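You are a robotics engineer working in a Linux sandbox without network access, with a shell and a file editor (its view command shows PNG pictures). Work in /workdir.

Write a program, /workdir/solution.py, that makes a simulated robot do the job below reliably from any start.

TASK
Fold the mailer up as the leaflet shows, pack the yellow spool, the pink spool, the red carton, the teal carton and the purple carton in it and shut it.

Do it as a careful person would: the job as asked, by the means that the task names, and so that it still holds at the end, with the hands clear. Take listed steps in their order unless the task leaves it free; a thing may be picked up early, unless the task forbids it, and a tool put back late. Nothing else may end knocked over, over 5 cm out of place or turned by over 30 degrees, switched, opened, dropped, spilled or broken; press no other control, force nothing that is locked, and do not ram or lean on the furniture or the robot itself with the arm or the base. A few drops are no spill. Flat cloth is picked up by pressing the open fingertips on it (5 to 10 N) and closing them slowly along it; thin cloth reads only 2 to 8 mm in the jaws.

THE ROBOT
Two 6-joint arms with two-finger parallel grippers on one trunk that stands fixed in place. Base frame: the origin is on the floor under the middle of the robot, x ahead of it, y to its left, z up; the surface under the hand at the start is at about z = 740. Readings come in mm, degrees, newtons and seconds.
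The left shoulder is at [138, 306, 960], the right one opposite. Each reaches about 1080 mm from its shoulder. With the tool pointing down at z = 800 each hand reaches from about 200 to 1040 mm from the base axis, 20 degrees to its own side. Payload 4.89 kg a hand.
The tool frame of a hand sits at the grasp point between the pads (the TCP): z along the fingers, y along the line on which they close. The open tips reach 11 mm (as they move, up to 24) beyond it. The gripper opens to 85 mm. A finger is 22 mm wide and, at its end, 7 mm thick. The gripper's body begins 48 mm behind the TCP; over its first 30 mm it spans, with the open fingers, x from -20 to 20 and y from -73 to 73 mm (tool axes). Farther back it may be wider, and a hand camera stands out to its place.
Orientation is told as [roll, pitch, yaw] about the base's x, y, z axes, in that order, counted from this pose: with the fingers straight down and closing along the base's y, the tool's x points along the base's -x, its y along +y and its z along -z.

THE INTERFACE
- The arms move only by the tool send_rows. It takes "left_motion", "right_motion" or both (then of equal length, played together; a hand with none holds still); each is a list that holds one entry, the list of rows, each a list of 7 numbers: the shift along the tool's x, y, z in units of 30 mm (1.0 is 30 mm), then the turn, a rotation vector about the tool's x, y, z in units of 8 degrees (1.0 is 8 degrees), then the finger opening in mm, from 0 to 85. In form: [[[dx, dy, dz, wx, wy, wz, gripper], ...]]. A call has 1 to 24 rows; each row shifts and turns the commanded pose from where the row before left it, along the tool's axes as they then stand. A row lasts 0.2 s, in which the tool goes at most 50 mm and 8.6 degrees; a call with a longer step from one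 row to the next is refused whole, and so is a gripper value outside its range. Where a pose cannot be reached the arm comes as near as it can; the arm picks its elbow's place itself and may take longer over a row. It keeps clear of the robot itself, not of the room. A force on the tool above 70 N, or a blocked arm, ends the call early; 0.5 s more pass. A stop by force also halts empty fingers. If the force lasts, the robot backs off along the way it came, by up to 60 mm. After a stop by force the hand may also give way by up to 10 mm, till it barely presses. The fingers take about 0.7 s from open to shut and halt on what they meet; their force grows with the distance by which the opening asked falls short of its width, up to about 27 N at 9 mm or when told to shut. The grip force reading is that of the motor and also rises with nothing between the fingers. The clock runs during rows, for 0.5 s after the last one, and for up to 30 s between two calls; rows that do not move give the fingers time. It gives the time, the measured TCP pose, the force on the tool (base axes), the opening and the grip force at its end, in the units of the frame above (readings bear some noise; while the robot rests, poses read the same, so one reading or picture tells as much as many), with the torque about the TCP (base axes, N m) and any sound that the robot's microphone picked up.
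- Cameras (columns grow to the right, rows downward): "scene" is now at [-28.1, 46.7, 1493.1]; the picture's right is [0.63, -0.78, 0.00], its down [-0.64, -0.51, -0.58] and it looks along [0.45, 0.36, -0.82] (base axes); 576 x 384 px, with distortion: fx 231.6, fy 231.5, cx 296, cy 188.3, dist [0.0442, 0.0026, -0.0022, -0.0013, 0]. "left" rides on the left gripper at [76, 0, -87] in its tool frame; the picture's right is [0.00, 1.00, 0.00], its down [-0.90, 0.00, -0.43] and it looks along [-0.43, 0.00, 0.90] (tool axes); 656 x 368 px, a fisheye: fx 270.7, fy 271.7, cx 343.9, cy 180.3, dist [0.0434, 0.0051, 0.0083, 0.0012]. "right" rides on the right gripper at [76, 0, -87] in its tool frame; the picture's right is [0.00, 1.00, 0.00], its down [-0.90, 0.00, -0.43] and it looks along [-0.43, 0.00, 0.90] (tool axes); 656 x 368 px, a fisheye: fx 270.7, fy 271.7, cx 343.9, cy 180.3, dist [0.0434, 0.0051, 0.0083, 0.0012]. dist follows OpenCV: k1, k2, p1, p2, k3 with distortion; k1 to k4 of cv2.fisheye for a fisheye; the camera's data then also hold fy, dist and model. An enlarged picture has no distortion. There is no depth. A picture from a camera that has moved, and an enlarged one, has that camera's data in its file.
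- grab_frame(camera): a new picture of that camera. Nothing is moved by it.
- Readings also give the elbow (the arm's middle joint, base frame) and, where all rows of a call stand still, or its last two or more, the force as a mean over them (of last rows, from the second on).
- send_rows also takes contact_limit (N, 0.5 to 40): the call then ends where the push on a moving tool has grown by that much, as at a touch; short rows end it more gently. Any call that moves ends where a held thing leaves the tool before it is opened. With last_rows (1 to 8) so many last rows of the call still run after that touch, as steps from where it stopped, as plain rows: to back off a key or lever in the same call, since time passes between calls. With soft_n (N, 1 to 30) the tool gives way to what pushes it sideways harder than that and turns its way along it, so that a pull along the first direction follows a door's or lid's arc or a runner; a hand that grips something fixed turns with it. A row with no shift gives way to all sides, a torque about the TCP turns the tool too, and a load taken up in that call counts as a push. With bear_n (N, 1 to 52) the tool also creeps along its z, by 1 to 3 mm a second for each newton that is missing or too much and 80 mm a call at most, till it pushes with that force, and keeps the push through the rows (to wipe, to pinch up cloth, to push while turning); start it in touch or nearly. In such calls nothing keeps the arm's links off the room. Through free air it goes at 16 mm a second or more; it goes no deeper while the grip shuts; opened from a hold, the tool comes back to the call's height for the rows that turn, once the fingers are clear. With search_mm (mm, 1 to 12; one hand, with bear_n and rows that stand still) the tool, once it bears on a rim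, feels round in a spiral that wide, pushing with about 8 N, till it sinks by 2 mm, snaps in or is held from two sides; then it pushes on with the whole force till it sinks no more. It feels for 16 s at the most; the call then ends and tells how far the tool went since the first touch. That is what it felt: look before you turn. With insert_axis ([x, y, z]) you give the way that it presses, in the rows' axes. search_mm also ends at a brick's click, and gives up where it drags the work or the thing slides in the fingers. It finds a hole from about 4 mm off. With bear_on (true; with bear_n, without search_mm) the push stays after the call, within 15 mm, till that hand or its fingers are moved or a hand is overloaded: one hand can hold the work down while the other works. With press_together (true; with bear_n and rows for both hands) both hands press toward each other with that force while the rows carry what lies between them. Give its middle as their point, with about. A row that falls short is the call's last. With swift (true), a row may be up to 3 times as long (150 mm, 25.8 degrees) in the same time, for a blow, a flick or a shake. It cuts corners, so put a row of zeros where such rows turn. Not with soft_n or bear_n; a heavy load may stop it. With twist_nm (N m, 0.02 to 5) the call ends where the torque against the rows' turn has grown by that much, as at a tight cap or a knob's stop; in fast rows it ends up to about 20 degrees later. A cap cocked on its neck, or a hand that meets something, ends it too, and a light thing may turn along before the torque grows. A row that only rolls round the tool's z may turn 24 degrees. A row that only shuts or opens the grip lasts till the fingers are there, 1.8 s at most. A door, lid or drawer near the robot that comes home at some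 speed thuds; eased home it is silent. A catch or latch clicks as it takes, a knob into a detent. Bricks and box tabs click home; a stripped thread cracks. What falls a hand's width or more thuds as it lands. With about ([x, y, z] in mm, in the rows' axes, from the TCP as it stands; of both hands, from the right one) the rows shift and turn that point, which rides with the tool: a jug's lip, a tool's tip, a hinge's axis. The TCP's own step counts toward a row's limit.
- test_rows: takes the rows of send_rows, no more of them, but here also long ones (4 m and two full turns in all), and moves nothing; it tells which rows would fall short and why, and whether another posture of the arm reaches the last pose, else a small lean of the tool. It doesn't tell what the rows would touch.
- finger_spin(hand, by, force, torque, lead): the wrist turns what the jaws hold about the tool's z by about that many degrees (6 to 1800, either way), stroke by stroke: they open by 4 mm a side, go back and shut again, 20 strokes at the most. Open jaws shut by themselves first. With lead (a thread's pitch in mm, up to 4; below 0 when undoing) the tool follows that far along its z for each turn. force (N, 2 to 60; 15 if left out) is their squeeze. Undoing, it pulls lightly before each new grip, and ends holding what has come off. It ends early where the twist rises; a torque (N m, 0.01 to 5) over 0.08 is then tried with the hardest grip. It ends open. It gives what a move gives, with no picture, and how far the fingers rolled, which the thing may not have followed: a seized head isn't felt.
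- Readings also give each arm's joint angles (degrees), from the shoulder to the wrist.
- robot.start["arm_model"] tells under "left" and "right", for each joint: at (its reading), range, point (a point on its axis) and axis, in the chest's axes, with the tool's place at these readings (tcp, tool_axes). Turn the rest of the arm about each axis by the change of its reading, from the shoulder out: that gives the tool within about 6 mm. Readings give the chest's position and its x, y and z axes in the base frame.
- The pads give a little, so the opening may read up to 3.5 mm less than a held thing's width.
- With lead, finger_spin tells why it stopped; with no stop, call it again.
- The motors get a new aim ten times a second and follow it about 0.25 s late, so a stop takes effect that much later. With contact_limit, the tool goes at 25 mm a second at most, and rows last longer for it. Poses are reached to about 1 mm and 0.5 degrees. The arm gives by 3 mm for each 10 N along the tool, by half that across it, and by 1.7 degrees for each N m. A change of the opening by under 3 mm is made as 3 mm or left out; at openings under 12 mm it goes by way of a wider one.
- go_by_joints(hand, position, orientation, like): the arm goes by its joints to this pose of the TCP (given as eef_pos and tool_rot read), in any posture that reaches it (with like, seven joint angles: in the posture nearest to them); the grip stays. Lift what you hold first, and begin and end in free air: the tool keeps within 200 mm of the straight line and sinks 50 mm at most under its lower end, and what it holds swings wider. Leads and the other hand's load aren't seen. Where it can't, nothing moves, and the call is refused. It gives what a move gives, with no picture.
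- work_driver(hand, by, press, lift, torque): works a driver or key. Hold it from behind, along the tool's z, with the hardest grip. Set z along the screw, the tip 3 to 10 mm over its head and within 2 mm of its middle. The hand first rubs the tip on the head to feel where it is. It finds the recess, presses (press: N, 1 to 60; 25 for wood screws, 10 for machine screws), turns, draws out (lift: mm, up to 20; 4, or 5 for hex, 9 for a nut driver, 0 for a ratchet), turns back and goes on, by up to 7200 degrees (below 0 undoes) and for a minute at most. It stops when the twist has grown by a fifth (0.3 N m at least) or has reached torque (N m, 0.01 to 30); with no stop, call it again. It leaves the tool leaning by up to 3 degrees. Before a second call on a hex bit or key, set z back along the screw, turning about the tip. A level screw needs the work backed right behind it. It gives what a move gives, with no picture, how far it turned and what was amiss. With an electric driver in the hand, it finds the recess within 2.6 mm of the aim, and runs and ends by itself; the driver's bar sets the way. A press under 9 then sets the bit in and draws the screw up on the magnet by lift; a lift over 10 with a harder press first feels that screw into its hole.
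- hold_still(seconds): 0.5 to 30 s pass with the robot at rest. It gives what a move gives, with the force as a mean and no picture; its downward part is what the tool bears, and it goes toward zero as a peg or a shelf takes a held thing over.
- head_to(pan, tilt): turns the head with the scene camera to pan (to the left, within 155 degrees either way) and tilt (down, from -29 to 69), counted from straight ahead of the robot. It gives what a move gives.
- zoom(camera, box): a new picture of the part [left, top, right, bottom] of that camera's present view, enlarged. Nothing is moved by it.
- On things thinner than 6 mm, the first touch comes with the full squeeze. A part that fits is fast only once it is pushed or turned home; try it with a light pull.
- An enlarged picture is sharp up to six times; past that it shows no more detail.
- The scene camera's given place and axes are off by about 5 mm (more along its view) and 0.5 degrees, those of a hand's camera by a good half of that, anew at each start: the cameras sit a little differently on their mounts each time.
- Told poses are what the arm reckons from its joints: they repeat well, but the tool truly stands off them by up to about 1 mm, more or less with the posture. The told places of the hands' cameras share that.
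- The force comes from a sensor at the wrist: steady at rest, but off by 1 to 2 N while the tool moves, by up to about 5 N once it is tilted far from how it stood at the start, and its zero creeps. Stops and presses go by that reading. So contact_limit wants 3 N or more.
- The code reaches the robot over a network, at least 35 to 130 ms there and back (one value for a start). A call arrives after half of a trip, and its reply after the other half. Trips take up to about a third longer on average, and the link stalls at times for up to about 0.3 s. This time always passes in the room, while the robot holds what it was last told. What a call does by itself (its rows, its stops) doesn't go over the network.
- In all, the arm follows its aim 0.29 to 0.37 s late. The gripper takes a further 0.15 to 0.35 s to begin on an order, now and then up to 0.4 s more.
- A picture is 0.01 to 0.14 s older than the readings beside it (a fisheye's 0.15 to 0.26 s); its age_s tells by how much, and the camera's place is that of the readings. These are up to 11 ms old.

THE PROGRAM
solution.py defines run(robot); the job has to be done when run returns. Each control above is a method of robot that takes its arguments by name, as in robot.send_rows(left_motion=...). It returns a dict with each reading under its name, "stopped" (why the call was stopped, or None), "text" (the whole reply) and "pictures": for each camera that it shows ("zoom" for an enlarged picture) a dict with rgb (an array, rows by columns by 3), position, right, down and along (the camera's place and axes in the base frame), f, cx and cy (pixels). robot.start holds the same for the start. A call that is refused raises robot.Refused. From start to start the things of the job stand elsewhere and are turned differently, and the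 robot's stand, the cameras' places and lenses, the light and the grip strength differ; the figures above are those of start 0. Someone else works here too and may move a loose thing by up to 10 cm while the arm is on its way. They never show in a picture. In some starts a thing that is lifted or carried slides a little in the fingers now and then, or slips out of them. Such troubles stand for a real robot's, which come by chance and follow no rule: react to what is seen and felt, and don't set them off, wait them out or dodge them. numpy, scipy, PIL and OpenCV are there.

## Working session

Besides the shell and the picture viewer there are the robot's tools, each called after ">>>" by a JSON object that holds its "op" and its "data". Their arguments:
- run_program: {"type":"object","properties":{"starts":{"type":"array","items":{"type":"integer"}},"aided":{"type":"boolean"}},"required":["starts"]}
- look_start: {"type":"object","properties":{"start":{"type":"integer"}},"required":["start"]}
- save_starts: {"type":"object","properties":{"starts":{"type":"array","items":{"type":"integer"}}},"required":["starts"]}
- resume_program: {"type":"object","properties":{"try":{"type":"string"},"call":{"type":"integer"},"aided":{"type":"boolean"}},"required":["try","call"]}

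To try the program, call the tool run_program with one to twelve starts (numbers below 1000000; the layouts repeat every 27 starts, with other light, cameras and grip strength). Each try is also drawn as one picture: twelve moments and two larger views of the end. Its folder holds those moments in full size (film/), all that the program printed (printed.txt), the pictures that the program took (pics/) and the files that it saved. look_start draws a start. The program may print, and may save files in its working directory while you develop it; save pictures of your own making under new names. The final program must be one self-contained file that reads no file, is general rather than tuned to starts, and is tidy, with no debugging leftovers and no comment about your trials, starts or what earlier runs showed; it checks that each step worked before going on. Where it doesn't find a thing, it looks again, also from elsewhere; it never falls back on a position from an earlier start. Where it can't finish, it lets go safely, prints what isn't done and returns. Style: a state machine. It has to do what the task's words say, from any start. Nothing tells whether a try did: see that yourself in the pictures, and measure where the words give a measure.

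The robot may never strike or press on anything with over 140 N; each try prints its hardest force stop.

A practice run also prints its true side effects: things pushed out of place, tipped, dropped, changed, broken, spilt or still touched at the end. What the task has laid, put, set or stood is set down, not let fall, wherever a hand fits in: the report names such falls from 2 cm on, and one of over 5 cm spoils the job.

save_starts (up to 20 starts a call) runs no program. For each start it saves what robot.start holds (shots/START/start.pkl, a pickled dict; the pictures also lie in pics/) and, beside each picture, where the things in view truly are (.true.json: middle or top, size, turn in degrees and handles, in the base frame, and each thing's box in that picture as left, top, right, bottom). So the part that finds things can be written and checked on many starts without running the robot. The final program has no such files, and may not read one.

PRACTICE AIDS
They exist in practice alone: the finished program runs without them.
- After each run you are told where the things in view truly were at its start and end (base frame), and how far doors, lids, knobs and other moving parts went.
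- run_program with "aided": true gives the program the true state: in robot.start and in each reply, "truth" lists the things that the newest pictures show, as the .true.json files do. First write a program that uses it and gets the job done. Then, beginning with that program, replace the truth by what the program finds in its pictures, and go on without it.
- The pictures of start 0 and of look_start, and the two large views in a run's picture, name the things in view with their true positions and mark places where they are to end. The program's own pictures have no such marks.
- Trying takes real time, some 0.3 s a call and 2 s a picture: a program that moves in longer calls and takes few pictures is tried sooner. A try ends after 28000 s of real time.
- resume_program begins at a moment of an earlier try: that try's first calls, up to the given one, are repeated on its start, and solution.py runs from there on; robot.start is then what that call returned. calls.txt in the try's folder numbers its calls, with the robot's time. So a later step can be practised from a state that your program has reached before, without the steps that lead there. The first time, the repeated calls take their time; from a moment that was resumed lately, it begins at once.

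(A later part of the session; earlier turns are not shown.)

```bash
cd /workdir && cat src/g_rig.py
```

```text
# ---------------------------------------------------------------- moving the hands

Pose = collections.namedtuple("Pose", "tip axes opening")
LENS, GAZE = vec(76, 0, -87) - TIP, vec(-0.43, 0, 0.9)
LOAD_BALLS = np.array([(*(heading(a) * 30 + TIP - Z * 8), 10) for a in range(0, 360, 45)])


def raised(pose, height):
    return pose._replace(tip=pose.tip + Z * height)


def hand_gap(balls, things):
    """The room between the hand and wrist of an arm and a tree of points."""
    near = balls[..., :HAND_BALLS + 5, :]
    return (things.query(near[..., :3], distance_upper_bound=70)[0] - near[..., 3]).min(-1)


def jaw_gap(grip, things):
    """The room between a tree of points and the space that the fingers of a grip take up or sweep as they close."""
    x, y, z = abs((things.data - grip.tip) @ grip.axes + Z * (TIP[2] - tip_depth(grip.opening - 15) + 25)).T
    return np.max([x - 11, y - grip.opening / 2 - 9, z - 25], 0).min()


def turn_between(a, b):
    return np.degrees(Rotation.from_matrix(a.T @ b).as_rotvec())


def blend(a, b, count):
    turn = turn_between(a.axes, b.axes)
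    return [Pose(a.tip + (b.tip - a.tip) * t, a.axes @ spin(turn, t), b.opening)
            for t in np.linspace(0, 1, count + 1)[1:]]


def rows_between(a, b, step):
    return math.ceil(max(np.linalg.norm(b.tip - a.tip) / step, np.linalg.norm(turn_between(a.axes, b.axes)) / 8, 0.5))


def row(a, b):
    shift = a.axes.T @ (b.tip - b.axes @ TIP - a.tip) + TIP
    return [float(value) for value in (*shift / 30, *turn_between(a.axes, b.axes) / 8, b.opening)]


def lean_and_camera(axes):
    lean = np.cross(Z, -axes[:, 2])
    lean *= math.degrees(math.acos(min(-axes[2, 2], 1))) / (np.linalg.norm(lean) + 1e-9)
    return lean, azimuth(spin(lean, -1) @ axes[:, 0])


def sweep(hand, a, b, count=None):
    """Evenly spaced tips and axes from one pose to another, turning the way that the wrist allows."""
    (lean0, camera0), (lean1, camera1) = lean_and_camera(a.axes), lean_and_camera(b.axes)
    for turn in sorted(wrap(camera1 - camera0) + vec(0, 360, -360), key=abs):
        needed = max(np.linalg.norm(b.tip - a.tip) / 38, math.hypot(turn, np.linalg.norm(lean1 - lean0)) / 7.5)
        times = np.linspace(0, 1, count or int(needed) + 2)
        tips = a.tip + (b.tip - a.tip) * times[:, None]
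        axes = np.array([spin(lean0 + (lean1 - lean0) * t, 1) @ tool(camera0 + turn * t) for t in times])
        if abs(np.diff(solve_arm(hand, tips - axes @ TIP, axes)[0][:, 5])).max() < 180:
            break
    return tips, axes


class Rig:
    """The robot's hands and cameras. Poses are in the base frame and refer to the tip of the shut fingers."""

    def __init__(self, robot):
        self.robot, self.readings = robot, robot.start
        self.errors = {camera: np.zeros(6) for camera in CAMERAS}
        self.aim = {hand: self.measured(hand, float(np.clip(self.width(hand), 0, 85))) for hand in HANDS}
        self.unloaded = {hand: np.zeros(3) for hand in HANDS}
        self.heard, self.room, self.scene = "", None, None
        self.parked, self.whites = {}, {}

    def width(self, hand):
        return self.readings[f"{hand}_gripper_width"]

    def measured(self, hand, opening):
        axes = from_rpy(self.readings[f"{hand}_tool_rot"])
        return Pose(self.readings[f"{hand}_eef_pos"] + axes @ TIP, axes, opening)

    def force(self, hand):
        return self.readings[f"{hand}_ft_force"] - self.unloaded[hand]

    def tare(self, hand):
        self.unloaded[hand] = vec(*self.readings[f"{hand}_ft_force"])

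    def call(self, control, **arguments):
        try:
            return getattr(self.robot, control)(**arguments)
        except self.robot.Refused as refusal:
            raise Failed(f"{control} was refused: {refusal}") from None

    def wait(self, seconds):
        self.readings = self.call("hold_still", seconds=seconds)

    def play(self, ways, step=40, pause=0, insist=0, **options):
        """Takes hands through their lists of poses together, going on after up to `insist` stops.

        Returns whether a contact limit ended the move.
        """
        tracks = {hand: [self.aim[hand]] for hand in ways}
        for leg in range(max(map(len, ways.values()))):
            goals = {hand: way[min(leg, len(way) - 1)] for hand, way in ways.items()}
            count = max(rows_between(tracks[hand][-1], goal, step) for hand, goal in goals.items())
            for hand, goal in goals.items():
                tracks[hand] += blend(tracks[hand][-1], goal, count)
        for track in tracks.values():
            track += track[-1:] * pause
        for begin in range(0, len(track) - 1, 24):
            parts = {hand: track[begin:begin + 25] for hand, track in tracks.items()}
            self.readings = self.call("send_rows", **options, **{
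                f"{hand}_motion": [[row(a, b) for a, b in zip(part, part[1:])]] for hand, part in parts.items()})
            self.heard += str(self.readings.get("heard") or "")
            stopped, short = self.readings["stopped"], "out of reach" in self.readings["text"]
            for hand, part in parts.items():
                self.aim[hand] = self.measured(hand, part[-1].opening) if stopped or short else part[-1]
            for hand in set(HANDS) - set(parts):
                if stopped and np.linalg.norm(self.force(hand)) < 4:
                    self.aim[hand] = self.measured(hand, self.aim[hand].opening)
            if stopped and "contact_limit" in options:
                return True
            if stopped and insist:
                done = begin + max(int(re.search(r"row (\d+)|$", stopped)[1] or 0) - 2, 0)
                return self.play({hand: track[done + 1:] for hand, track in tracks.items()}, step, insist=insist - 1)
            if stopped or short:
                raise Failed(stopped or "a pose was out of reach")
        return False

    def crossing(self, hand, start, goal, count, things, loaded):
        """The lowest way between two poses that clears the things on the bench, its ease and the arm's spheres."""
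        tips, axes = sweep(hand, start, goal, count)
        if loaded:
            tips[:-1, 2] = start.tip[2]
        opening = max(start.opening, goal.opening)
        lifts = np.arange(0, 230, 6.0)
        lifted = tips + lifts[:, None, None] * Z
        ease, balls = arm_ease(self.room, hand, lifted, np.broadcast_to(axes, lifted.shape + (3,)), opening)
        gap = hand_gap(balls, things)
        if loaded:
            centres = (lifted - axes @ TIP)[:, :, None] + LOAD_BALLS[:, :3] @ axes.transpose(0, 2, 1)
            gap = np.minimum(gap + 6, things.query(centres, distance_upper_bound=70)[0].min(-1) - 8)
        heights = tips[:, 2] + lifts[np.minimum(np.minimum(ease, gap), 8).argmax(0)]
        heights = np.where(heights > tips[:, 2], heights, 0)
        tips[:, 2] = np.maximum(tips[:, 2], ndimage.maximum_filter1d(heights, 3))
        tips[:, 2] = np.minimum(np.maximum.accumulate(tips[:, 2]), np.maximum.accumulate(tips[::-1, 2])[::-1])
        ease, balls = arm_ease(self.room, hand, tips, axes, opening)
        way = [Pose(tip, turn, goal.opening) for tip, turn in zip(tips, axes)]
        return [way[0]._replace(opening=start.opening)] + way[1:] + [goal], ease.min(), balls

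    def rehearse(self, stages, things, loaded):
        """The ways for a list of stages, and the least room that the arms have on them."""
        poses, all_ways, worst = dict(self.aim), [], 6
        for goals in stages:
            count = max(len(sweep(hand, poses[hand], goal)[0]) for hand, goal in goals.items())
            ways, balls = {}, {hand: arm_ease(self.room, hand, *pose)[1][None] for hand, pose in poses.items()}
            for hand, goal in goals.items():
                ways[hand], ease, balls[hand] = self.crossing(hand, poses[hand], goal, count, things, loaded)
                poses[hand], worst = goal, min(worst, ease + 6)
            gaps = ball_gap(balls["left"], balls["right"])
            unavoidable = min(gaps[0], gaps[-1] if goals is stages[-1] else 8, 8)
            worst = min(worst, gaps.min() - unavoidable + 8, gaps.min() + 30)
            all_ways.append(ways)
        return worst, all_ways

    def travel(self, goals, things, loaded=False):
        """Brings hands to new poses through free air, one after the other or by way of a parking place if need be."""
        plans = [[goals]] + [[{hand: goals[hand]} for hand in order if hand in goals] for order in (HANDS, HANDS[::-1])]
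        for hand in HANDS:
            if OTHER[hand] in goals:
                plans.append([{hand: self.parked[hand]}] + [{h: goals[h]} for h in (OTHER[hand], hand) if h in goals])
        best = None
        for plan in plans:
            rehearsal = self.rehearse(plan, things, loaded)
            if best is None or rehearsal[0] > best[0] + 1:
                best = rehearsal
            if best[0] >= 6:
                break
        if best[0] < -10:
            raise Failed("the arms have no room for a move")
        for ways in best[1]:
            self.play(ways, step=45, pause=2 * (ways is best[1][-1]))
        for hand in goals:
            aim = self.aim[hand]
            actual = self.measured(hand, aim.opening)
            if np.linalg.norm(actual.tip - aim.tip) > 1.8 or np.linalg.norm(turn_between(actual.axes, aim.axes)) > 0.8:
                self.aim[hand] = actual
            self.tare(hand)

    def view(self, picture, camera):
        mount = self.aim[camera].axes if camera in HANDS else np.array(
            [picture[k] for k in ("right", "down", "along")]).T
        view = View(picture, camera, mount, self.readings, self.errors)
        if camera == "scene":
            self.scene = view
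        return self.balanced(view)

    def balanced(self, view):
        points = MAP[::3, ::3][self.room.top[::3, ::3]] if self.room else MAP[::3, ::3].reshape(-1, 3)
        position, (_, _, along) = view.placement()
        middle = position + along * (position[2] - BENCH_Z) / max(-along[2], 0.5)
        view.white = self.whites.get(view.camera, view.white)
        view.balance(points[np.linalg.norm((points - middle)[:, :2], axis=1) < 400][None])
        self.whites.setdefault(view.camera, view.white)
        return view

    def look(self, camera):
        return self.view(self.call("grab_frame", camera=camera)["pictures"][camera], camera)

    def zoom(self, points):
        """An enlarged picture from the scene camera that takes in these points."""
        pixels, size = self.scene.project(points), self.scene.clear.shape[::-1]
        low, high = pixels.min(0) - 12, pixels.max(0) + 12
        half = max((high - low) / (3, 2)) * vec(1.5, 1)
        middle = np.clip((low + high) / 2, half, size - half)
        box = np.clip([middle - half, middle + half], 0, size).ravel()
        picture = self.call("zoom", camera="scene", box=[int(v) for v in box])["pictures"]["zoom"]
        return self.balanced(View(picture, "scene", self.scene.mount, self.readings, self.errors))

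    def turn_head(self, pan, tilt):
        self.readings = self.call("head_to", pan=float(pan), tilt=float(tilt))
        return self.look("scene")

    def find_parking(self, work):
        for hand in HANDS:
            tips = grid((320, 380, 440), -SIGN[hand] * np.arange(300, 720, 40), BENCH_Z + 290).reshape(-1, 3)
            ease = arm_ease(self.room, hand, tips, np.tile(tool(180), (len(tips), 1, 1)))[0]
            away = np.minimum(np.linalg.norm(tips[:, :2] - work[:2], axis=1), 430)
            merit = np.minimum(ease, 30) + away / 10 - abs(tips[:, 1]) / 100
            self.parked[hand] = Pose(tips[merit.argmax()], tool(180), 0)

    def ease_alone(self, hand, tip, axes, opening=0):
        """How comfortably an arm takes these poses while the other one is parked, and its spheres."""
        ease, balls = arm_ease(self.room, hand, tip, axes, opening)
        parked = arm_ease(self.room, OTHER[hand], *self.parked[OTHER[hand]])[1]
        return np.minimum(ease, ball_gap(balls, parked) - 12), balls

    def viewpoints(self, hand, target, count, things, slanting=False):
        """Poses from which a hand's camera looks at a point, from well different sides.

        Slanting views are taken from close by, between the open fingers.
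        """
        leans, distances, opening = ((-8,), (230, 290, 350), 85) if slanting else ((20, 0, -15), (310, 370, 450), 0)
        options = []
        for camera, lean, distance in itertools.product(range(0, 360, 20), leans, distances):
            axes = tool(camera, lean, camera + 180)
            tip = target - axes @ (GAZE * distance + LENS)
            ease, balls = self.ease_alone(hand, tip, axes, opening)
            detour = abs(solve_arm(hand, tip, axes)[0][5]) / (40 if slanting else 12)
            if min(ease, hand_gap(balls, things)) > 12:
                options.append((lean / 3 - distance / 15 - detour, camera, Pose(tip, axes, opening)))
        groups = itertools.combinations(options, min(count, len(options)))
        best = max(groups, key=lambda group: sum(option[0] for option in group)
                   + sum(min(abs(wrap(a[1] - b[1])), 140) / 3 for a, b in itertools.combinations(group, 2)))
        return sorted((option[2] for option in best), key=lambda pose: solve_arm(hand, *pose[:2])[0][5])


class Hand:
    """One hand, moved in a frame on the bench."""

    def __init__(self, rig, name, frame):
        self.rig, self.name, self.frame = rig, name, frame

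    def way(self, *stops):
        """Poses for a list of stops: a tip, or a tip (None to stay) with axes (None to keep) and an opening."""
        poses = [self.rig.aim[self.name]]
        for stop in stops:
            tip, axes, opening = (*stop, None)[:3] if isinstance(stop, tuple) else (stop, None, None)
            last = poses[-1]
            poses.append(Pose(last.tip if tip is None else self.frame.point(tip),
                              last.axes if axes is None else self.frame.tool(axes),
                              last.opening if opening is None else opening))
        return {self.name: poses[1:]}

    def go(self, *stops, **how):
        return self.rig.play(self.way(*stops), **how)

    def grip(self, opening, pause=3):
        self.go((None, None, opening), pause=pause, insist=2)
        return self.rig.width(self.name)

    def aim(self):
        return self.frame.local(self.rig.aim[self.name].tip)

    def tip(self):
        return self.frame.local(self.rig.measured(self.name, 0).tip)

    def force(self):
        return self.rig.force(self.name) @ self.frame.axes

    def rise(self, height):
        tip = self.tip()
        self.go(tip + Z * 10, vec(*tip[:2], max(height, tip[2] + 12)), insist=1)
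```

```bash
cd /workdir && dev/lg 066 455 | grep -n "FAILED\|^##" | tail -50 | cut -c1-200; grep -n "reach" runs/066_start455/calls.txt | head -5 | cut -c1-400
```

```text
328:## search_item teal carton call 442 t 764.1 cpu 121
329:## recover teal carton call 445 t 764.1 cpu 123
335:## check_contents call 452 t 781.8 cpu 126
341:## pack_item call 457 t 791.2 cpu 128
342:## pick teal carton call 457 t 791.2 cpu 128
358:!! FAILED pack_item the teal carton is not in its place
361:## arrange call 475 t 822.5 cpu 129
362:## search_item teal carton call 477 t 822.5 cpu 130
363:## recover teal carton call 480 t 822.5 cpu 131
369:## check_contents call 487 t 841.1 cpu 133
375:## pack_item call 491 t 847.5 cpu 136
376:## put_aside yellow spool call 491 t 847.5 cpu 136
377:## pick yellow spool call 491 t 847.5 cpu 142
394:## pick yellow spool call 505 t 886.1 cpu 145
411:## pack_item call 521 t 911.1 cpu 146
412:## pick pink spool call 521 t 911.1 cpu 146
428:## check_contents call 537 t 938.9 cpu 147
438:## shut_lid call 542 t 948.5 cpu 149
447:!! FAILED shut_lid a pose was out of reach
450:## arrange call 555 t 978.5 cpu 150
451:## shut_lid call 558 t 978.5 cpu 152
460:!! FAILED shut_lid a pose was out of reach
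463:## arrange call 571 t 1005.2 cpu 152
464:## shut_lid call 574 t 1005.2 cpu 154
473:!! FAILED shut_lid a pose was out of reach
476:## arrange call 587 t 1031.8 cpu 155
477:## shut_lid call 590 t 1031.8 cpu 156
486:!! FAILED shut_lid a pose was out of reach
489:## arrange call 603 t 1058.9 cpu 157
490:## shut_lid call 606 t 1058.9 cpu 158
493:!! FAILED locate the mailer is not to be seen
494:!! FAILED shut_lid the mailer is not to be seen
497:## arrange call 620 t 1077.8 cpu 161
499:!! FAILED locate the mailer is not to be seen
500:!! FAILED arrange the mailer is not to be seen
503:## arrange call 629 t 1086.9 cpu 163
505:!! FAILED locate the mailer is not to be seen
506:!! FAILED arrange the mailer is not to be seen
509:## arrange call 638 t 1096.1 cpu 165
510:!! FAILED locate the mailer is not to be seen
511:!! FAILED arrange the mailer is not to be seen
514:## arrange call 646 t 1103.2 cpu 167
516:!! FAILED locate the mailer is not to be seen
517:!! FAILED arrange the mailer is not to be seen
520:## arrange call 655 t 1112.3 cpu 169
522:!! FAILED locate the mailer is not to be seen
523:!! FAILED arrange the mailer is not to be seen
526:## arrange call 664 t 1121.5 cpu 172
528:!! FAILED locate the mailer is not to be seen
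529:!! FAILED arrange the mailer is not to be seen
```

```bash
cd /workdir && cat src/f_plan.py src/b_arm.py
```

```text
# ---------------------------------------------------------------- choosing where to work

HOVER = 80
UPRIGHT, SIDEWAYS, BACKWARD = tool(-90), tool(0), tool(90)
HOLD_BESIDE, HOLD_BEHIND, HOLD_BEFORE = tool(-90, 15, 180), tool(120, 28, 110), tool(-110, 25, -110)
HOLD_CORNER, STRADDLE, TUCK = tool(180, 22, 200), tool(180, 18, 180), tool(180, 30, -90)
POSTURES = {  # the left hand's and the right hand's fingertips at the outermost moments of each part of the job
    "sides": [(((-45, 0, 3), HOLD_BESIDE), (p, UPRIGHT))
              for p in ((160, 0, 0), (145, -95, 13), (145, 95, 13), (63, -95, 65), (63, 85, 65))]
    + [(((-40, 200, z), HOLD_BESIDE), (p, UPRIGHT))
       for z, p in ((100, (155, 200, 80)), (3, (155, 200, 0)), (3, (60, 200, 10)))],
    "front": [(((10, 20, 3), HOLD_BEHIND), ((25, -190, 0), SIDEWAYS)),
              (((10, 20, 3), HOLD_BEHIND), ((25, -50, 50), tool(0, 14, 0))),
              (((-60, -61, 14), STRADDLE), ((25, -50, 50), tool(0, 14, 0)))],
    "flap": [(((0, 160, 3), HOLD_BEFORE), ((0, 312, 0), SIDEWAYS))],
    "back": [(((-93, -68, 53), HOLD_CORNER), ((40, 53, 189), tool(0, 42, -90))),
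             (((-93, -68, 53), HOLD_CORNER), ((40, 252, 10), SIDEWAYS))],
    "lid": [(((-93, -68, 90), HOLD_CORNER), ((-20, 262, 55), BACKWARD)),
            (((-93, -68, 53), HOLD_CORNER), ((-20, 30, 70), BACKWARD)),
            (((-93, -68, 53), HOLD_CORNER), ((-20, 97, 111), tool(0, 42, 90))),
            *(((p, TUCK), ((-20, 44, 50), tool(0, 33, 90))) for p in ((-20, -62, 70), (-50, -125, 95)))],
}
FINGER_SPOTS = vec([168, 0, 0], [-168, 0, 0], [157, 200, 0], [-157, 200, 0], [25, -192, 0], [-25, -192, 0],
                   [0, 312, 0])
OUTLINE = np.concatenate([rim(name, 30)[0] for name in PANELS])
BLANK = cKDTree(card_points({})[:, :2])
WORK_AREA = cKDTree(np.vstack([BLANK.data] + [(FINGER_SPOTS + heading(a) * 15)[:, :2] for a in range(0, 360, 60)]))
MIDDLE = vec(0, 60, 0)
EASY = 18
PUSH_SPOTS = {"inner wall": (0, -149), "flap": (0, 272), "base": (0, 0), "lid": (0, 190),
              **{f"{side} {part}": (s * x, y) for side, s in SIGN.items() for part, x, y in (
                  ("side", 126, 0), ("front ear", 126, -96), ("back ear", 126, 95), ("wing", 117, 200))}}
BULGES = (0, 0, 0), (70, 0, 0), (0, -60, 0), (70, -60, 0), (140, -40, 0)
WALL_SPOTS = [vec(x, -67.5, 28) for x in (-40, 0, 40)]


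def turns_of(poses):
    return Rotation.from_euler("z", poses[:, 2:], degrees=True).as_matrix()


def to_base(poses, points):
    """Points of the mailer's frame, in the base frame, for each of many poses."""
    return points @ turns_of(poses).transpose(0, 2, 1) + np.c_[poses[:, :2], np.full(len(poses), BENCH_Z)][:, None]


def distance_from(area, poses, points):
    """How far each point on the bench lies from an area of the mailer's frame, for each of many poses."""
    return area.query((points[:, :2] - poses[:, None, :2]) @ turns_of(poses)[:, :2, :2])[0]


def arm_ease(room, hand, tip, axes, opening=0):
    """How comfortably the arm takes these poses (about mm, below 0 if it cannot), and its spheres."""
    joints, spare, balls = arm_balls(hand, tip - axes @ TIP, axes, opening)
    return np.minimum(np.minimum(spare - 8, joint_room(joints) * 2 - 6), room.clearance(balls)), balls


def arms_apart(left, right):
    """The room between the two arms, leaving aside that between the two hands."""
    return np.minimum(ball_gap(left[..., HAND_BALLS:, :], right), ball_gap(left, right[..., HAND_BALLS:, :])) - 2


def rubbing_ease(hand, tips):
    """Near its shoulder an arm is too stiff to slide its fingertips over the bench smoothly."""
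    return (np.linalg.norm((tips - shoulder(hand))[..., :2], axis=-1) - 390) / 5


def posture_ease(room, poses, part, mirror):
    own, turns = Frame(mirror=mirror), turns_of(poses)
    eases = []
    for pair in POSTURES[part]:
        arms = []
        for hand, (tip, axes) in zip((own.left, own.right), pair):
            tips = to_base(poses, own.axes[None] @ tip)[:, 0]
            ease, balls = arm_ease(room, hand, tips, turns @ own.tool(axes))
            eases.append(ease if tip[2] else np.minimum(ease, rubbing_ease(hand, tips)))
            arms.append(balls)
        eases.append(arms_apart(*arms))
    return np.min(eases, 0)


def better_mirror(room, pose, part):
    return max((1, -1), key=lambda mirror: min(posture_ease(room, pose[None], part, mirror)[0], EASY))


def standing_ease(room, poses):
    """How much room the blank has from obstacles, the wall, the robot's trunk and the bench's edges."""
    outline = to_base(poses, OUTLINE)
    return np.min([on_map(room.low, outline).min(1) - 5, outline[..., 0].min(1) - 160,
                   room.depth - room.bench.local(outline)[..., 1].max(1) - 10,
                   room.inset(to_base(poses, MIDDLE[None])[:, 0]) - 110], 0)


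def work_ease(room, poses, parts):
    """How much room the named parts of the job have at each pose."""
    eases = [standing_ease(room, poses), room.inset(to_base(poses, FINGER_SPOTS)).min(1) - 3]
    for part in parts:
        either = [posture_ease(room, poses, part, mirror) for mirror in (1, -1)]
        eases.append(np.min(either, 0) if part == "sides" else np.max(either, 0))
    return np.min(eases, 0)


def slide_route(start, goal, turn, bulge):
    """Poses on the way from one pose to another; the blank's middle bows out by a vector."""
    a, b = (Frame(pose).point(MIDDLE) for pose in (start, goal))
    t = np.linspace(0, 1, 2 + int(max(np.linalg.norm(b - a) + 2 * np.linalg.norm(bulge), abs(turn) * 4) / 25))[:, None]
    poses = np.c_[(a + (b - a) * t + bulge * np.sin(np.pi * t))[:, :2], start[2] + turn * t]
    poses[:, :2] -= (turns_of(poses) @ MIDDLE)[:, :2]
    return poses


def item_room(route, points):
    """How far points on the bench stay from the blank on its route and from the work at the route's end."""
    return np.minimum(distance_from(BLANK, route, points).min(0) - 5 * (len(route) > 1),
                      distance_from(WORK_AREA, route[-1:], points)[0])


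def in_the_way(route, items):
    return [name for name, pose in items.items() if item_room(route, footprint(name, pose)).min() < 8]


def work_places(room):
    """Poses all over the bench at which the whole job can be done, and their ease."""
    spots = room.bench.point(grid(np.arange(-640, -150, 20), np.arange(130, 380, 20)).reshape(-1, 3))
    poses = np.array([(*spot[:2], yaw) for spot in spots for yaw in range(-160, -45, 8)])
    poses = poses[work_ease(room, poses, ()) > 0]
    ease = np.concatenate([work_ease(room, some, POSTURES) for some in np.array_split(poses, len(poses) // 200 + 1)])
    return poses[ease > 0], ease[ease > 0]


def plan_slide(room, places, pose, items, parts):
    """The cheapest route to a pose with room to work; it has only the present pose if the mailer can stay."""
    def cramp(ease):
        return np.maximum(EASY - ease, 0) * 0.7 + np.maximum(8 - ease, 0) * 3

    shifted = pose + grid(range(-100, 101, 25), range(-100, 101, 25)).reshape(-1, 3)
    poses, ease = np.concatenate([places[0], shifted]), np.concatenate([places[1], work_ease(room, shifted, parts)])
    turns = wrap(poses[:, 2] - pose[2])
    costs = 4 + np.linalg.norm(poses[:, :2] - pose[:2], axis=1) / 50 + abs(turns) / 12 + cramp(ease)
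    best = pose[None]
    least = cramp(work_ease(room, best, parts)[0]) + 4 * len(in_the_way(best, items))
    needed = min(3, standing_ease(room, best)[0] - 3)
    for i in np.argsort(costs)[:150]:
        other_way = [turns[i] - 360 * np.sign(turns[i])] if abs(turns[i]) > 110 else []
        for turn, bulge in itertools.product([turns[i]] + other_way, BULGES):
            cost = costs[i] + abs(turn - turns[i]) / 100 + np.linalg.norm(bulge) / 50
            if cost < least:
                route = slide_route(pose, poses[i], turn, room.bench.axes @ bulge)
                cost += 4 * len(in_the_way(route, items))
                if cost < least and standing_ease(room, route).min() > needed:
                    best, least = route, cost
    return best


def plan_push(room, route, flat):
    """Where the fingertips press to slide the blank along the first part of a route.

    Returns the poses of that part and, for each hand that helps, its spot and tool axes in the mailer's frame.
    """
    for count in range(min(len(route), 10), 1, -1):
        part, options = route[:count], {hand: [] for hand in HANDS}
        for hand, name, camera in itertools.product(HANDS, flat, range(-180, 180, 45)):
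            spot = vec(*PUSH_SPOTS[name], 0)
            tips, axes = to_base(part, spot[None])[:, 0], turns_of(part) @ tool(camera)
            tips, axes = np.r_[tips, tips[[0, -1]] + Z * (HOVER + 20)], np.r_[axes, axes[[0, -1]]]
            ease, balls = arm_ease(room, hand, tips, axes)
            wrist = solve_arm(hand, tips, axes)[0][:, 5]
            ease = min(ease.min(), rubbing_ease(hand, tips).min() + 3, room.inset(tips).min() - 15, 30)
            ease -= 5 * (name in ("base", "lid"))
            if ease > 3 and abs(wrist).max() < 130:
                options[hand].append((ease - abs(wrist).max() / 20, spot, tool(camera), balls))
        pairs = [(min(a[0], b[0]) + min(np.linalg.norm(a[1] - b[1]), 320) / 10, a, b)
                 for a, b in itertools.product(*options.values()) if np.linalg.norm(a[1] - b[1]) > 185]
        for _, a, b in sorted(pairs, key=lambda pair: -pair[0]):
            if ball_gap(a[3], b[3]).min() > 15:
                return part, {"left": a[1:3], "right": b[1:3]}
    middles = to_base(route, MIDDLE[None])[:, 0] - Frame(route[0]).point(MIDDLE)
    unturned = route[0] + middles * (1, 1, 0)
    return plan_drag(room, unturned[:max(2, len(route) // 2)], [MIDDLE / 2], range(-180, 180, 45))


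def plan_drag(room, part, spots, cameras):
    """The poses, with the one hand, spot and tool axes that take the mailer through them most easily."""
    def ease(option):
        hand, spot, camera = option
        tips = to_base(part, spot[None])[:, 0]
        return np.minimum(arm_ease(room, hand, tips, turns_of(part) @ tool(camera))[0], rubbing_ease(hand, tips)).min()

    hand, spot, camera = max(itertools.product(HANDS, spots, cameras), key=ease)
    return part, {hand: (spot, tool(camera))}


# ---------------------------------------------------------------- the arms

TIP = vec(0, 0, 23.8)
HAND_BALLS = 17
JOINT_RANGE = vec([-170, 170], [-95, 112], [2, 164], [-66, 273], [-170, 170], [-175, 175])


def shoulder(hand):
    return vec(60, -420 * SIGN[hand], 960)


def tip_depth(opening):
    """How far the fingertips reach beyond the TCP."""
    return -33.1 + math.sqrt(57.2 ** 2 - (opening / 2 - 5.5) ** 2)


def dot(a, b):
    return (a * b).sum(-1)


def solve_arm(hand, tcp, axes):
    """Joint angles, spare reach and the points of the links, for any number of poses."""
    flip = vec(1, -SIGN[hand], 1)
    tcp, x, z = tcp * flip, axes[..., 0] * flip, axes[..., 2] * flip
    root, wrist3 = shoulder("left"), tcp - 242 * z
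    d = wrist3 - root
    q1 = -np.arctan2(d[..., 1], d[..., 0]) - np.arcsin(np.minimum(134 / np.hypot(d[..., 0], d[..., 1]), 1))
    ahead = np.stack([np.cos(q1), -np.sin(q1), 0 * q1], -1)
    across = np.stack([np.sin(q1), np.cos(q1), 0 * q1], -1)
    link = np.cross(z, across)
    link /= np.linalg.norm(link, axis=-1, keepdims=True)
    wrist2 = wrist3 - 100 * link
    u, v = dot(wrist2 - root, ahead), wrist2[..., 2] - root[2]
    q3 = np.arccos(np.clip((u * u + v * v - 425 ** 2 - 392 ** 2) / (2 * 425 * 392), -1, 1))
    q2 = np.arctan2(u, v) - np.arctan2(392 * np.sin(q3), 425 + 392 * np.cos(q3))
    q4 = q2 + q3 + np.pi / 2 - np.arctan2(dot(link, ahead), link[..., 2])
    q5 = np.arccos(-dot(z, across))
    q6 = np.arctan2(dot(np.cross(link, x), z), -dot(link, x))
    elbow = root + 425 * (ahead * np.sin(q2)[..., None] + Z * np.cos(q2)[..., None])
    points = (wrist3, wrist2, wrist2 + 127 * across, elbow - 7 * across, elbow - 138 * across, root - 138 * across)
    return np.degrees(np.stack([q1, q2, q3, q4, q5, q6], -1)), 817 - np.hypot(u, v), [p * flip for p in points]


def hand_balls(opening):
    """Spheres (x, y, z, radius) that fill the hand, in the tool's frame."""
    tip, knuckle = tip_depth(opening), 60 + 14 * opening / 85
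    finger = [(opening / 2 + 4, tip - 11, 12), (opening / 2 + 7, tip - 32, 15),
              (knuckle * 0.4 + opening * 0.32, tip - 55, 17), (knuckle - 19, tip - 84 + opening / 4, 20),
              (20, -90, 27)]
    body = [(0, 0, -65, 24), (0, 0, -118, 42), (0, 0, -155, 42), (0, 0, -195, 42),
            (80, 0, -102, 30), (45, 0, -120, 22), (-38, 0, -105, 28)]
    return np.array([(0, s * y, z, r) for y, z, r in finger for s in (1, -1)] + body)


def arm_balls(hand, tcp, axes, opening):
    """Joint angles, spare reach and the spheres that fill hand and arm."""
    joints, spare, (wrist3, wrist2, wrist1, elbow2, elbow1, top) = solve_arm(hand, tcp, axes)
    own = hand_balls(opening)
    centres, radii = [tcp[..., None, :] + own[:, :3] @ np.swapaxes(axes, -1, -2)], [own[:, 3]]
    for a, b, places, radius in ((tcp, wrist3, (1, 1.12), 44), (wrist3, wrist2, (0.5, 1, 1.15), 44),
                                 (wrist2, wrist1, (-0.15, 0.5, 1, 1.12), 44),
                                 (wrist1, elbow2, np.linspace(0.12, 1, 7), 50),
                                 (elbow1, top, np.linspace(0, 1, 7), 65)):
        t = np.array(places)[:, None]
        centres.append(a[..., None, :] * (1 - t) + b[..., None, :] * t)
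        radii.append(np.full(len(t), radius))
    centres = np.concatenate(centres, -2)
    radii = np.broadcast_to(np.concatenate(radii)[:, None], centres.shape[:-1] + (1,))
    return joints, spare, np.concatenate([centres, radii], -1)


def ball_gap(a, b):
    apart = np.linalg.norm(a[..., :, None, :3] - b[..., None, :, :3], axis=-1)
    return (apart - a[..., :, None, 3] - b[..., None, :, 3]).min((-1, -2))


def joint_room(joints):
    return np.minimum(joints - JOINT_RANGE[:, 0], JOINT_RANGE[:, 1] - joints).min(-1)
```

```bash
cd /workdir && dev/lg 066 455 | sed -n '428,500p' | cut -c1-260; grep -n -A3 "^55[0-5]" runs/066_start455/calls.txt | cut -c1-300 | head -20; cat dev/log.py
```

```text
## check_contents call 537 t 938.9 cpu 147
 538 944.3 park:1610 l[-538.5 41.6 289.] F[0.5 -0.2 0.4] w0.0 | 
 539 948.5 look_over:1733 r[0.8 3.6 177.3] F[0.2 -0.6 0.7] w0.0 | 
 fit purple carton right [685.9 -97. 128.] 0.0 
 fit purple carton scene [684.9 -97. 132.] 0.7 
 fit red carton right [652.9 -126. 128.] 0.67 
 fit teal carton right [623.7 -152.8 132.] 0.82 
 fit yellow spool right [611. -83.1 0.] 0.79 
 fit pink spool right [689.8 -168.9 0.] 0.71 
 items yellow[611. -84.1 0.1] pink[689.8 -170.9 -0.1] red[655.9 -125. -48.] teal[623.7 -152.8 -47.9] purple[684.9 -97. -48.]
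## shut_lid call 542 t 948.5 cpu 149
 543 956.6 approach:1637 l[19.8 264.2 169.9] F[0.7 0.5 0.6] w0.0 r[93.3 -69.7 90.] F[-2. 0.5 -0.8] w0.0 | 
 547 959.0 hold_corner:1254 r[93. -68.4 61.7] F[0. -0.6 0.] w0.0 | 
 548 960.7 hold_corner:1255 r[92.6 -68.3 53.3] F[-2.6 -2.3 14.8] w0.0 | 
 549 962.1 swing_lid:1441 l[20. 259.3 56.1] F[-0.7 -0.5 0.1] w0.0 | 
 550 967.6 swing_lid:1442 l[20. 40.4 87.9] F[-0.8 1.4 2.7] w0.0 | 
 551 969.0 swing_lid:1442 l[20. 32.6 76.6] F[-0.3 -0.7 2.9] w0.0 | 
 552 970.8 swing_lid:1445 l[20. 109.9 115.9] F[-0.6 0. -0.5] w0.0 | 
 553 973.1 tuck_flap:1460 l[18.6 102.2 113.7] F[-0.5 0. 0.6] w61.9 | left hand out of reach, approached as far as the arm can: row 8 (row 8 3 at its end (1 is at the shoulder); short by 2.0 mm and 8.0
!! FAILED shut_lid a pose was out of reach
 554 975.9 let_go:1621 l[17.7 102. 123.] F[-1. -0.6 -1.] w83.6 | 
 555 978.5 let_go:1621 r[92.1 -68. 94.5] F[-0. -0.6 -0.8] w0.0 | 
## arrange call 555 t 978.5 cpu 150
## shut_lid call 558 t 978.5 cpu 152
 559 983.1 approach:1637 l[19.5 265.1 169.3] F[-0.8 -0. -0.2] w0.0 r[93.1 -69.6 84.8] F[-0.2 0.2 -0.4] w0.0 | 
 563 985.2 hold_corner:1254 r[93.2 -69.6 62.7] F[1.1 0.3 -0.2] w0.0 | 
 564 987.0 hold_corner:1255 r[93. -68.5 53.4] F[-1.5 -3. 12.7] w0.0 | 
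 565 988.6 swing_lid:1441 l[19.2 260.1 54.4] F[0. 0. 0.7] w0.0 | 
 566 994.2 swing_lid:1442 l[19.6 41.1 86.5] F[-0.3 0.9 0.8] w0.0 | 
 567 995.5 swing_lid:1442 l[20. 34. 75.5] F[0.3 0.5 2.8] w0.0 | 
 568 997.3 swing_lid:1445 l[19.7 110.6 114.6] F[-0.1 -0.6 -0.4] w0.0 | 
 569 999.7 tuck_flap:1460 l[18. 102.9 112.5] F[-0.3 -0.4 -0.1] w61.9 | left hand out of reach, approached as far as the arm can: row 8 (row 8 3 at its end (1 is at the shoulder); short by 2.0 mm and 8
!! FAILED shut_lid a pose was out of reach
 570 1002.6 let_go:1621 l[16.8 102.5 122.1] F[0.1 -0.5 -0.5] w84.0 | 
 571 1005.2 let_go:1621 r[93.1 -68.7 95.4] F[0.1 -0.1 0.1] w0.0 | 
## arrange call 571 t 1005.2 cpu 152
## shut_lid call 574 t 1005.2 cpu 154
 575 1010.0 approach:1637 l[20.2 265.6 169.1] F[0.1 -0.1 -0.6] w0.0 r[93.2 -70.1 85.7] F[0.5 -0.3 0.9] w0.0 | 
 579 1011.9 hold_corner:1254 r[93.6 -69.4 61.8] F[-0.6 0.3 -0.2] w0.0 | 
 580 1013.7 hold_corner:1255 r[93.5 -68.3 53.4] F[-1.9 -1.6 12.3] w0.0 | 
 581 1015.1 swing_lid:1441 l[19.4 260.9 54.9] F[-0.4 0.3 0.8] w0.0 | 
 582 1020.6 swing_lid:1442 l[20.3 41.2 86.9] F[0.5 0.7 1.3] w0.0 | 
 583 1022.0 swing_lid:1442 l[20.2 33.9 75.8] F[0.3 0.2 3.1] w0.0 | 
 584 1023.7 swing_lid:1445 l[20. 110.6 114.3] F[-0.8 -0. -0.2] w0.0 | 
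 585 1026.1 tuck_flap:1460 l[18.2 102.9 112.2] F[0.4 -0.1 0.9] w61.9 | left hand out of reach, approached as far as the arm can: row 8 (row 8 3 at its end (1 is at the shoulder); short by 2.0 mm and 4
!! FAILED shut_lid a pose was out of reach
 586 1029.2 let_go:1621 l[17.9 102.7 121.9] F[-0.5 -0.8 0.9] w84.0 | 
 587 1031.8 let_go:1621 r[93.2 -67.6 94.9] F[-0.2 -0.1 -1.] w0.0 | 
## arrange call 587 t 1031.8 cpu 155
## shut_lid call 590 t 1031.8 cpu 156
 591 1036.8 approach:1637 l[19.8 265.4 168.6] F[0.1 -0.6 0.5] w0.0 r[93.3 -70.4 84.9] F[-0.1 -0.4 -0.9] w0.0 | 
 595 1038.9 hold_corner:1254 r[93.4 -68.4 61.6] F[-0.1 0.2 0.7] w0.0 | 
 596 1040.7 hold_corner:1255 r[93.5 -67.9 53.4] F[-0.7 -1.8 13.3] w0.0 | 
 597 1042.0 swing_lid:1441 l[20.1 259.3 54.5] F[-0.5 0.6 0.] w0.0 | 
 598 1047.6 swing_lid:1442 l[19.9 41.7 86.3] F[-0.1 1.4 1.3] w0.0 | 
 599 1049.0 swing_lid:1442 l[19.7 34.4 76.5] F[-0.6 0.3 2.6] w0.0 | 
 600 1050.7 swing_lid:1445 l[19.6 110.3 115.3] F[0.7 0.2 -0.6] w0.0 | 
 601 1053.2 tuck_flap:1460 l[18.4 102.7 112.8] F[0. -0.3 0.5] w61.9 | left hand out of reach, approached as far as the arm can: row 8 (row 8 3 at its end (1 is at the shoulder); short by 2.0 mm and 4.
!! FAILED shut_lid a pose was out of reach
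 602 1056.4 let_go:1621 l[17.5 102.4 122.3] F[-0.1 0.3 -1.] w84.0 | 
 603 1058.9 let_go:1621 r[92.3 -68.5 95.] F[-0.2 0.7 -0.2] w0.0 | 
## arrange call 603 t 1058.9 cpu 157
## shut_lid call 606 t 1058.9 cpu 158
 607 1063.9 approach:1637 l[19.8 265. 169.1] F[-0.2 0.4 0.] w0.0 r[92.6 -70.9 85.3] F[-0.3 0.1 0.2] w0.0 | 
 615 1071.9 park:1610 l[-542.5 -63.1 290.4] F[0.1 0.3 -0.3] w0.0 r[26.7 -501.7 288.7] F[0.9 0.3 0.5] w0.0 | 
!! FAILED locate the mailer is not to be seen
!! FAILED shut_lid the mailer is not to be seen
 619 1075.7 let_go:1621 l[-540.9 -72.7 300.4] F[-0.4 -0.1 -0.1] w0.0 | 
 620 1077.8 let_go:1621 r[36.6 -499.8 299.2] F[1.3 0.2 0.6] w0.0 | 
## arrange call 620 t 1077.8 cpu 161
 624 1081.0 park:1610 l[-541.5 -73.2 290.6] F[-0. -0.2 0.3] w0.0 | 
!! FAILED locate the mailer is not to be seen
!! FAILED arrange the mailer is not to be seen
550:550 967.6 s send_rows
551:551 969.0 s send_rows
552:552 970.8 s send_rows
553:553 973.1 s send_rows
554:554 975.9 s send_rows
555:555 978.5 s send_rows
556-556 978.6 s zoom
557-557 978.8 s grab_frame
558-558 978.9 s grab_frame


# ---- dev logging
import time as _time
np.set_printoptions(suppress=True,precision=1,linewidth=220)
_T={}; _F=open('log.txt','w'); _J=[None]; _N=[0]
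def _log(*a): print(*a,file=_F,flush=True)
def _ab(n): return ''.join(w[0] for w in n.split()[1:]) if n!='mailer lid' else 'lid'
def _truth(L):
    fresh=[t for t in L.get('truth',[])]
    for t in fresh: _T[t['name']]=t
    return ' '.join(f"{_ab(t['name'])}={t['now']:.0f}" for t in sorted(fresh,key=lambda t:t['name']) if 'now' in t and t['name'].startswith('mailer') and abs(t['now'])>1.5)
_call=Rig.call
def _c(self,control,**a):
    L=_call(self,control,**a); _N[0]+=1; s=_truth(L); J=_J[0]
    if control=='send_rows' and J.pose is not None:
        f=Frame(J.pose); o=[]
        for h in HANDS:
            if h+'_motion' in a:
                ax=from_rpy(L[h+'_tool_rot']); o.append(f"{h[0]}{f.local(L[h+'_eef_pos']+ax@TIP)} F{(L[h+'_ft_force']-self.unloaded[h])@f.axes} w{L[h+'_gripper_width']}")
        ex=[l[:70]+l[70:][-70:]*('reach' in l) for l in L['text'].split('\n') if not l.startswith(('time_s','left_','right_','chest','head pan','left joints','right joints','stops so far'))]
        import sys; fr=sys._getframe(1); names=[]
        while fr: 
            if fr.f_code.co_name not in('play','_pl','go','_w','run','<module>','travel','grip') and fr.f_globals is globals(): names.append(f'{fr.f_code.co_name}:{fr.f_lineno}')
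            fr=fr.f_back
        _log(' ',_N[0],L['time_s'],names[0] if names else '',*o,'|',s,*ex,L.get('heard') or '')
    return L
Rig.call=_c
def _wrap(name):
    f=getattr(Job,name)
    def _w(self,*a,**k):
        _J[0]=self
        if name not in('locate','travel'): _log('##',name,*[x for x in a if isinstance(x,str)],'call',_N[0],'t',self.rig.readings['time_s'],'cpu',round(_time.process_time()))
        try: r=f(self,*a,**k)
        except Failed as e: _log('!! FAILED',name,e); raise
        m=_T.get('mailer')
        if name in('locate','calibrate'):
            _log('  @',name,self.pose,'err',m and np.array([*(self.pose[:2]-m['centre'][:2]),wrap(self.pose[2]-m['yaw'])]),'tilt',m and m['tilt'],'share',_S[0],'|',' '.join(f"{_ab(n)}={t['now']:.0f}" for n,t in sorted(_T.items()) if 'now' in t and n.startswith('mailer') and abs(t['now'])>1.5))
        if name=='calibrate': _log('   errors',*self.rig.errors.values())
        if name in('survey','pick','put_aside','pack_item'):
            _log('   items',*[f"{n.split()[0]}{p}"+(f"e{p[:2]-_T[n]['centre'][:2]}" if n in _T else '') for n,p in self.items.items() if name=='survey' or any(n is x or (isinstance(x,str) and n==x) for x in a) or (name=='pack_item' and n in self.packed)])
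        if name=='survey':
            import pickle; pickle.dump((self.rig.room.__dict__|{'bench':self.rig.room.bench.__dict__},self.pose,self.items),open('room.pkl','wb'))
        return r
    setattr(Job,name,_w)
for _n in('survey','arrange','fold_side','fold_ears','fold_front','crease_wing','crease_flap','fold_back','pack_item','shut_lid','locate','calibrate','pick','put_aside','slide','search_item','recover','lay_flat','draw_clear','check_contents'): _wrap(_n)
_fi=fit_item
def fit_item(view,name,near,floor=0.0):
    r=_fi(view,name,near,floor); import sys
    if sys._getframe(1).f_code.co_name!='find_item': _log('   fit',name,view.camera,r[0],round(r[1],2),r[0][:2]-_T[name]['centre'][:2] if name in _T else '')
    return r
_ff=fit_fallen
def fit_fallen(views,name,*a):
    r=_ff(views,name,*a); _log('   fallen',name,r[0],round(azimuth(r[1][:,0])),round(math.degrees(math.acos(min(1,abs(r[1][2,2]))))),'truth',_T.get(name)); return r
_S=[0]; _fit=fit_mailer
def fit_mailer(*a,**k):
    r=_fit(*a,**k); _S[0]=round(r[2],2); return r
import pickle as _pk
_SN={}
def _snap(J,name):
    r=J.rig
    if r.room is None or J.places is None: return
    d={k:v for k,v in J.__dict__.items() if k not in('rig','handlers','held','steps')}
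    _SN[_N[0]]=_pk.dumps((name,d,r.errors,{h:tuple(p) for h,p in r.aim.items()},r.unloaded,{h:tuple(p) for h,p in r.parked.items()},r.room.bench.__dict__,r.room.depth,np.packbits(r.room.bare)))
    _pk.dump(_SN,open('snaps.pkl','wb'))
def _ws(name):
    f=getattr(Job,name)
    def _w(self): _snap(self,name); return f(self)
    _w.__name__=name
    setattr(Job,name,_w)
for _n in('arrange','fold_side','fold_ears','fold_front','crease_wing','crease_flap','fold_back','pack_item','shut_lid'): _ws(_n)
def _restore(robot,blob,call):
    name,d,err,aim,unl,parked,bench,depth,bare=_pk.loads(blob)
    J=Job(robot); _J[0]=J; _N[0]=call; J.__dict__.update(d); J.tries=collections.Counter(J.tries); J.packed={n:p if len(p)==3 else J.on_mailer(J.items[n]) for n,p in J.packed.items()}; r=J.rig; r.errors.update(err); r.unloaded=unl
    r.aim={h:r.measured(h,p[2]) for h,p in aim.items()}; r.parked={h:Pose(*p) for h,p in parked.items()}
    b=Frame(); b.__dict__.update(bench); r.room=Room(b,depth); r.room.bare=np.unpackbits(bare)[:r.room.bare.size].reshape(r.room.bare.shape)>0; r.room.learn([],[])
    r.look('scene')
    return J,next(s for s,h in J.handlers.items() if h.__name__==name)
```

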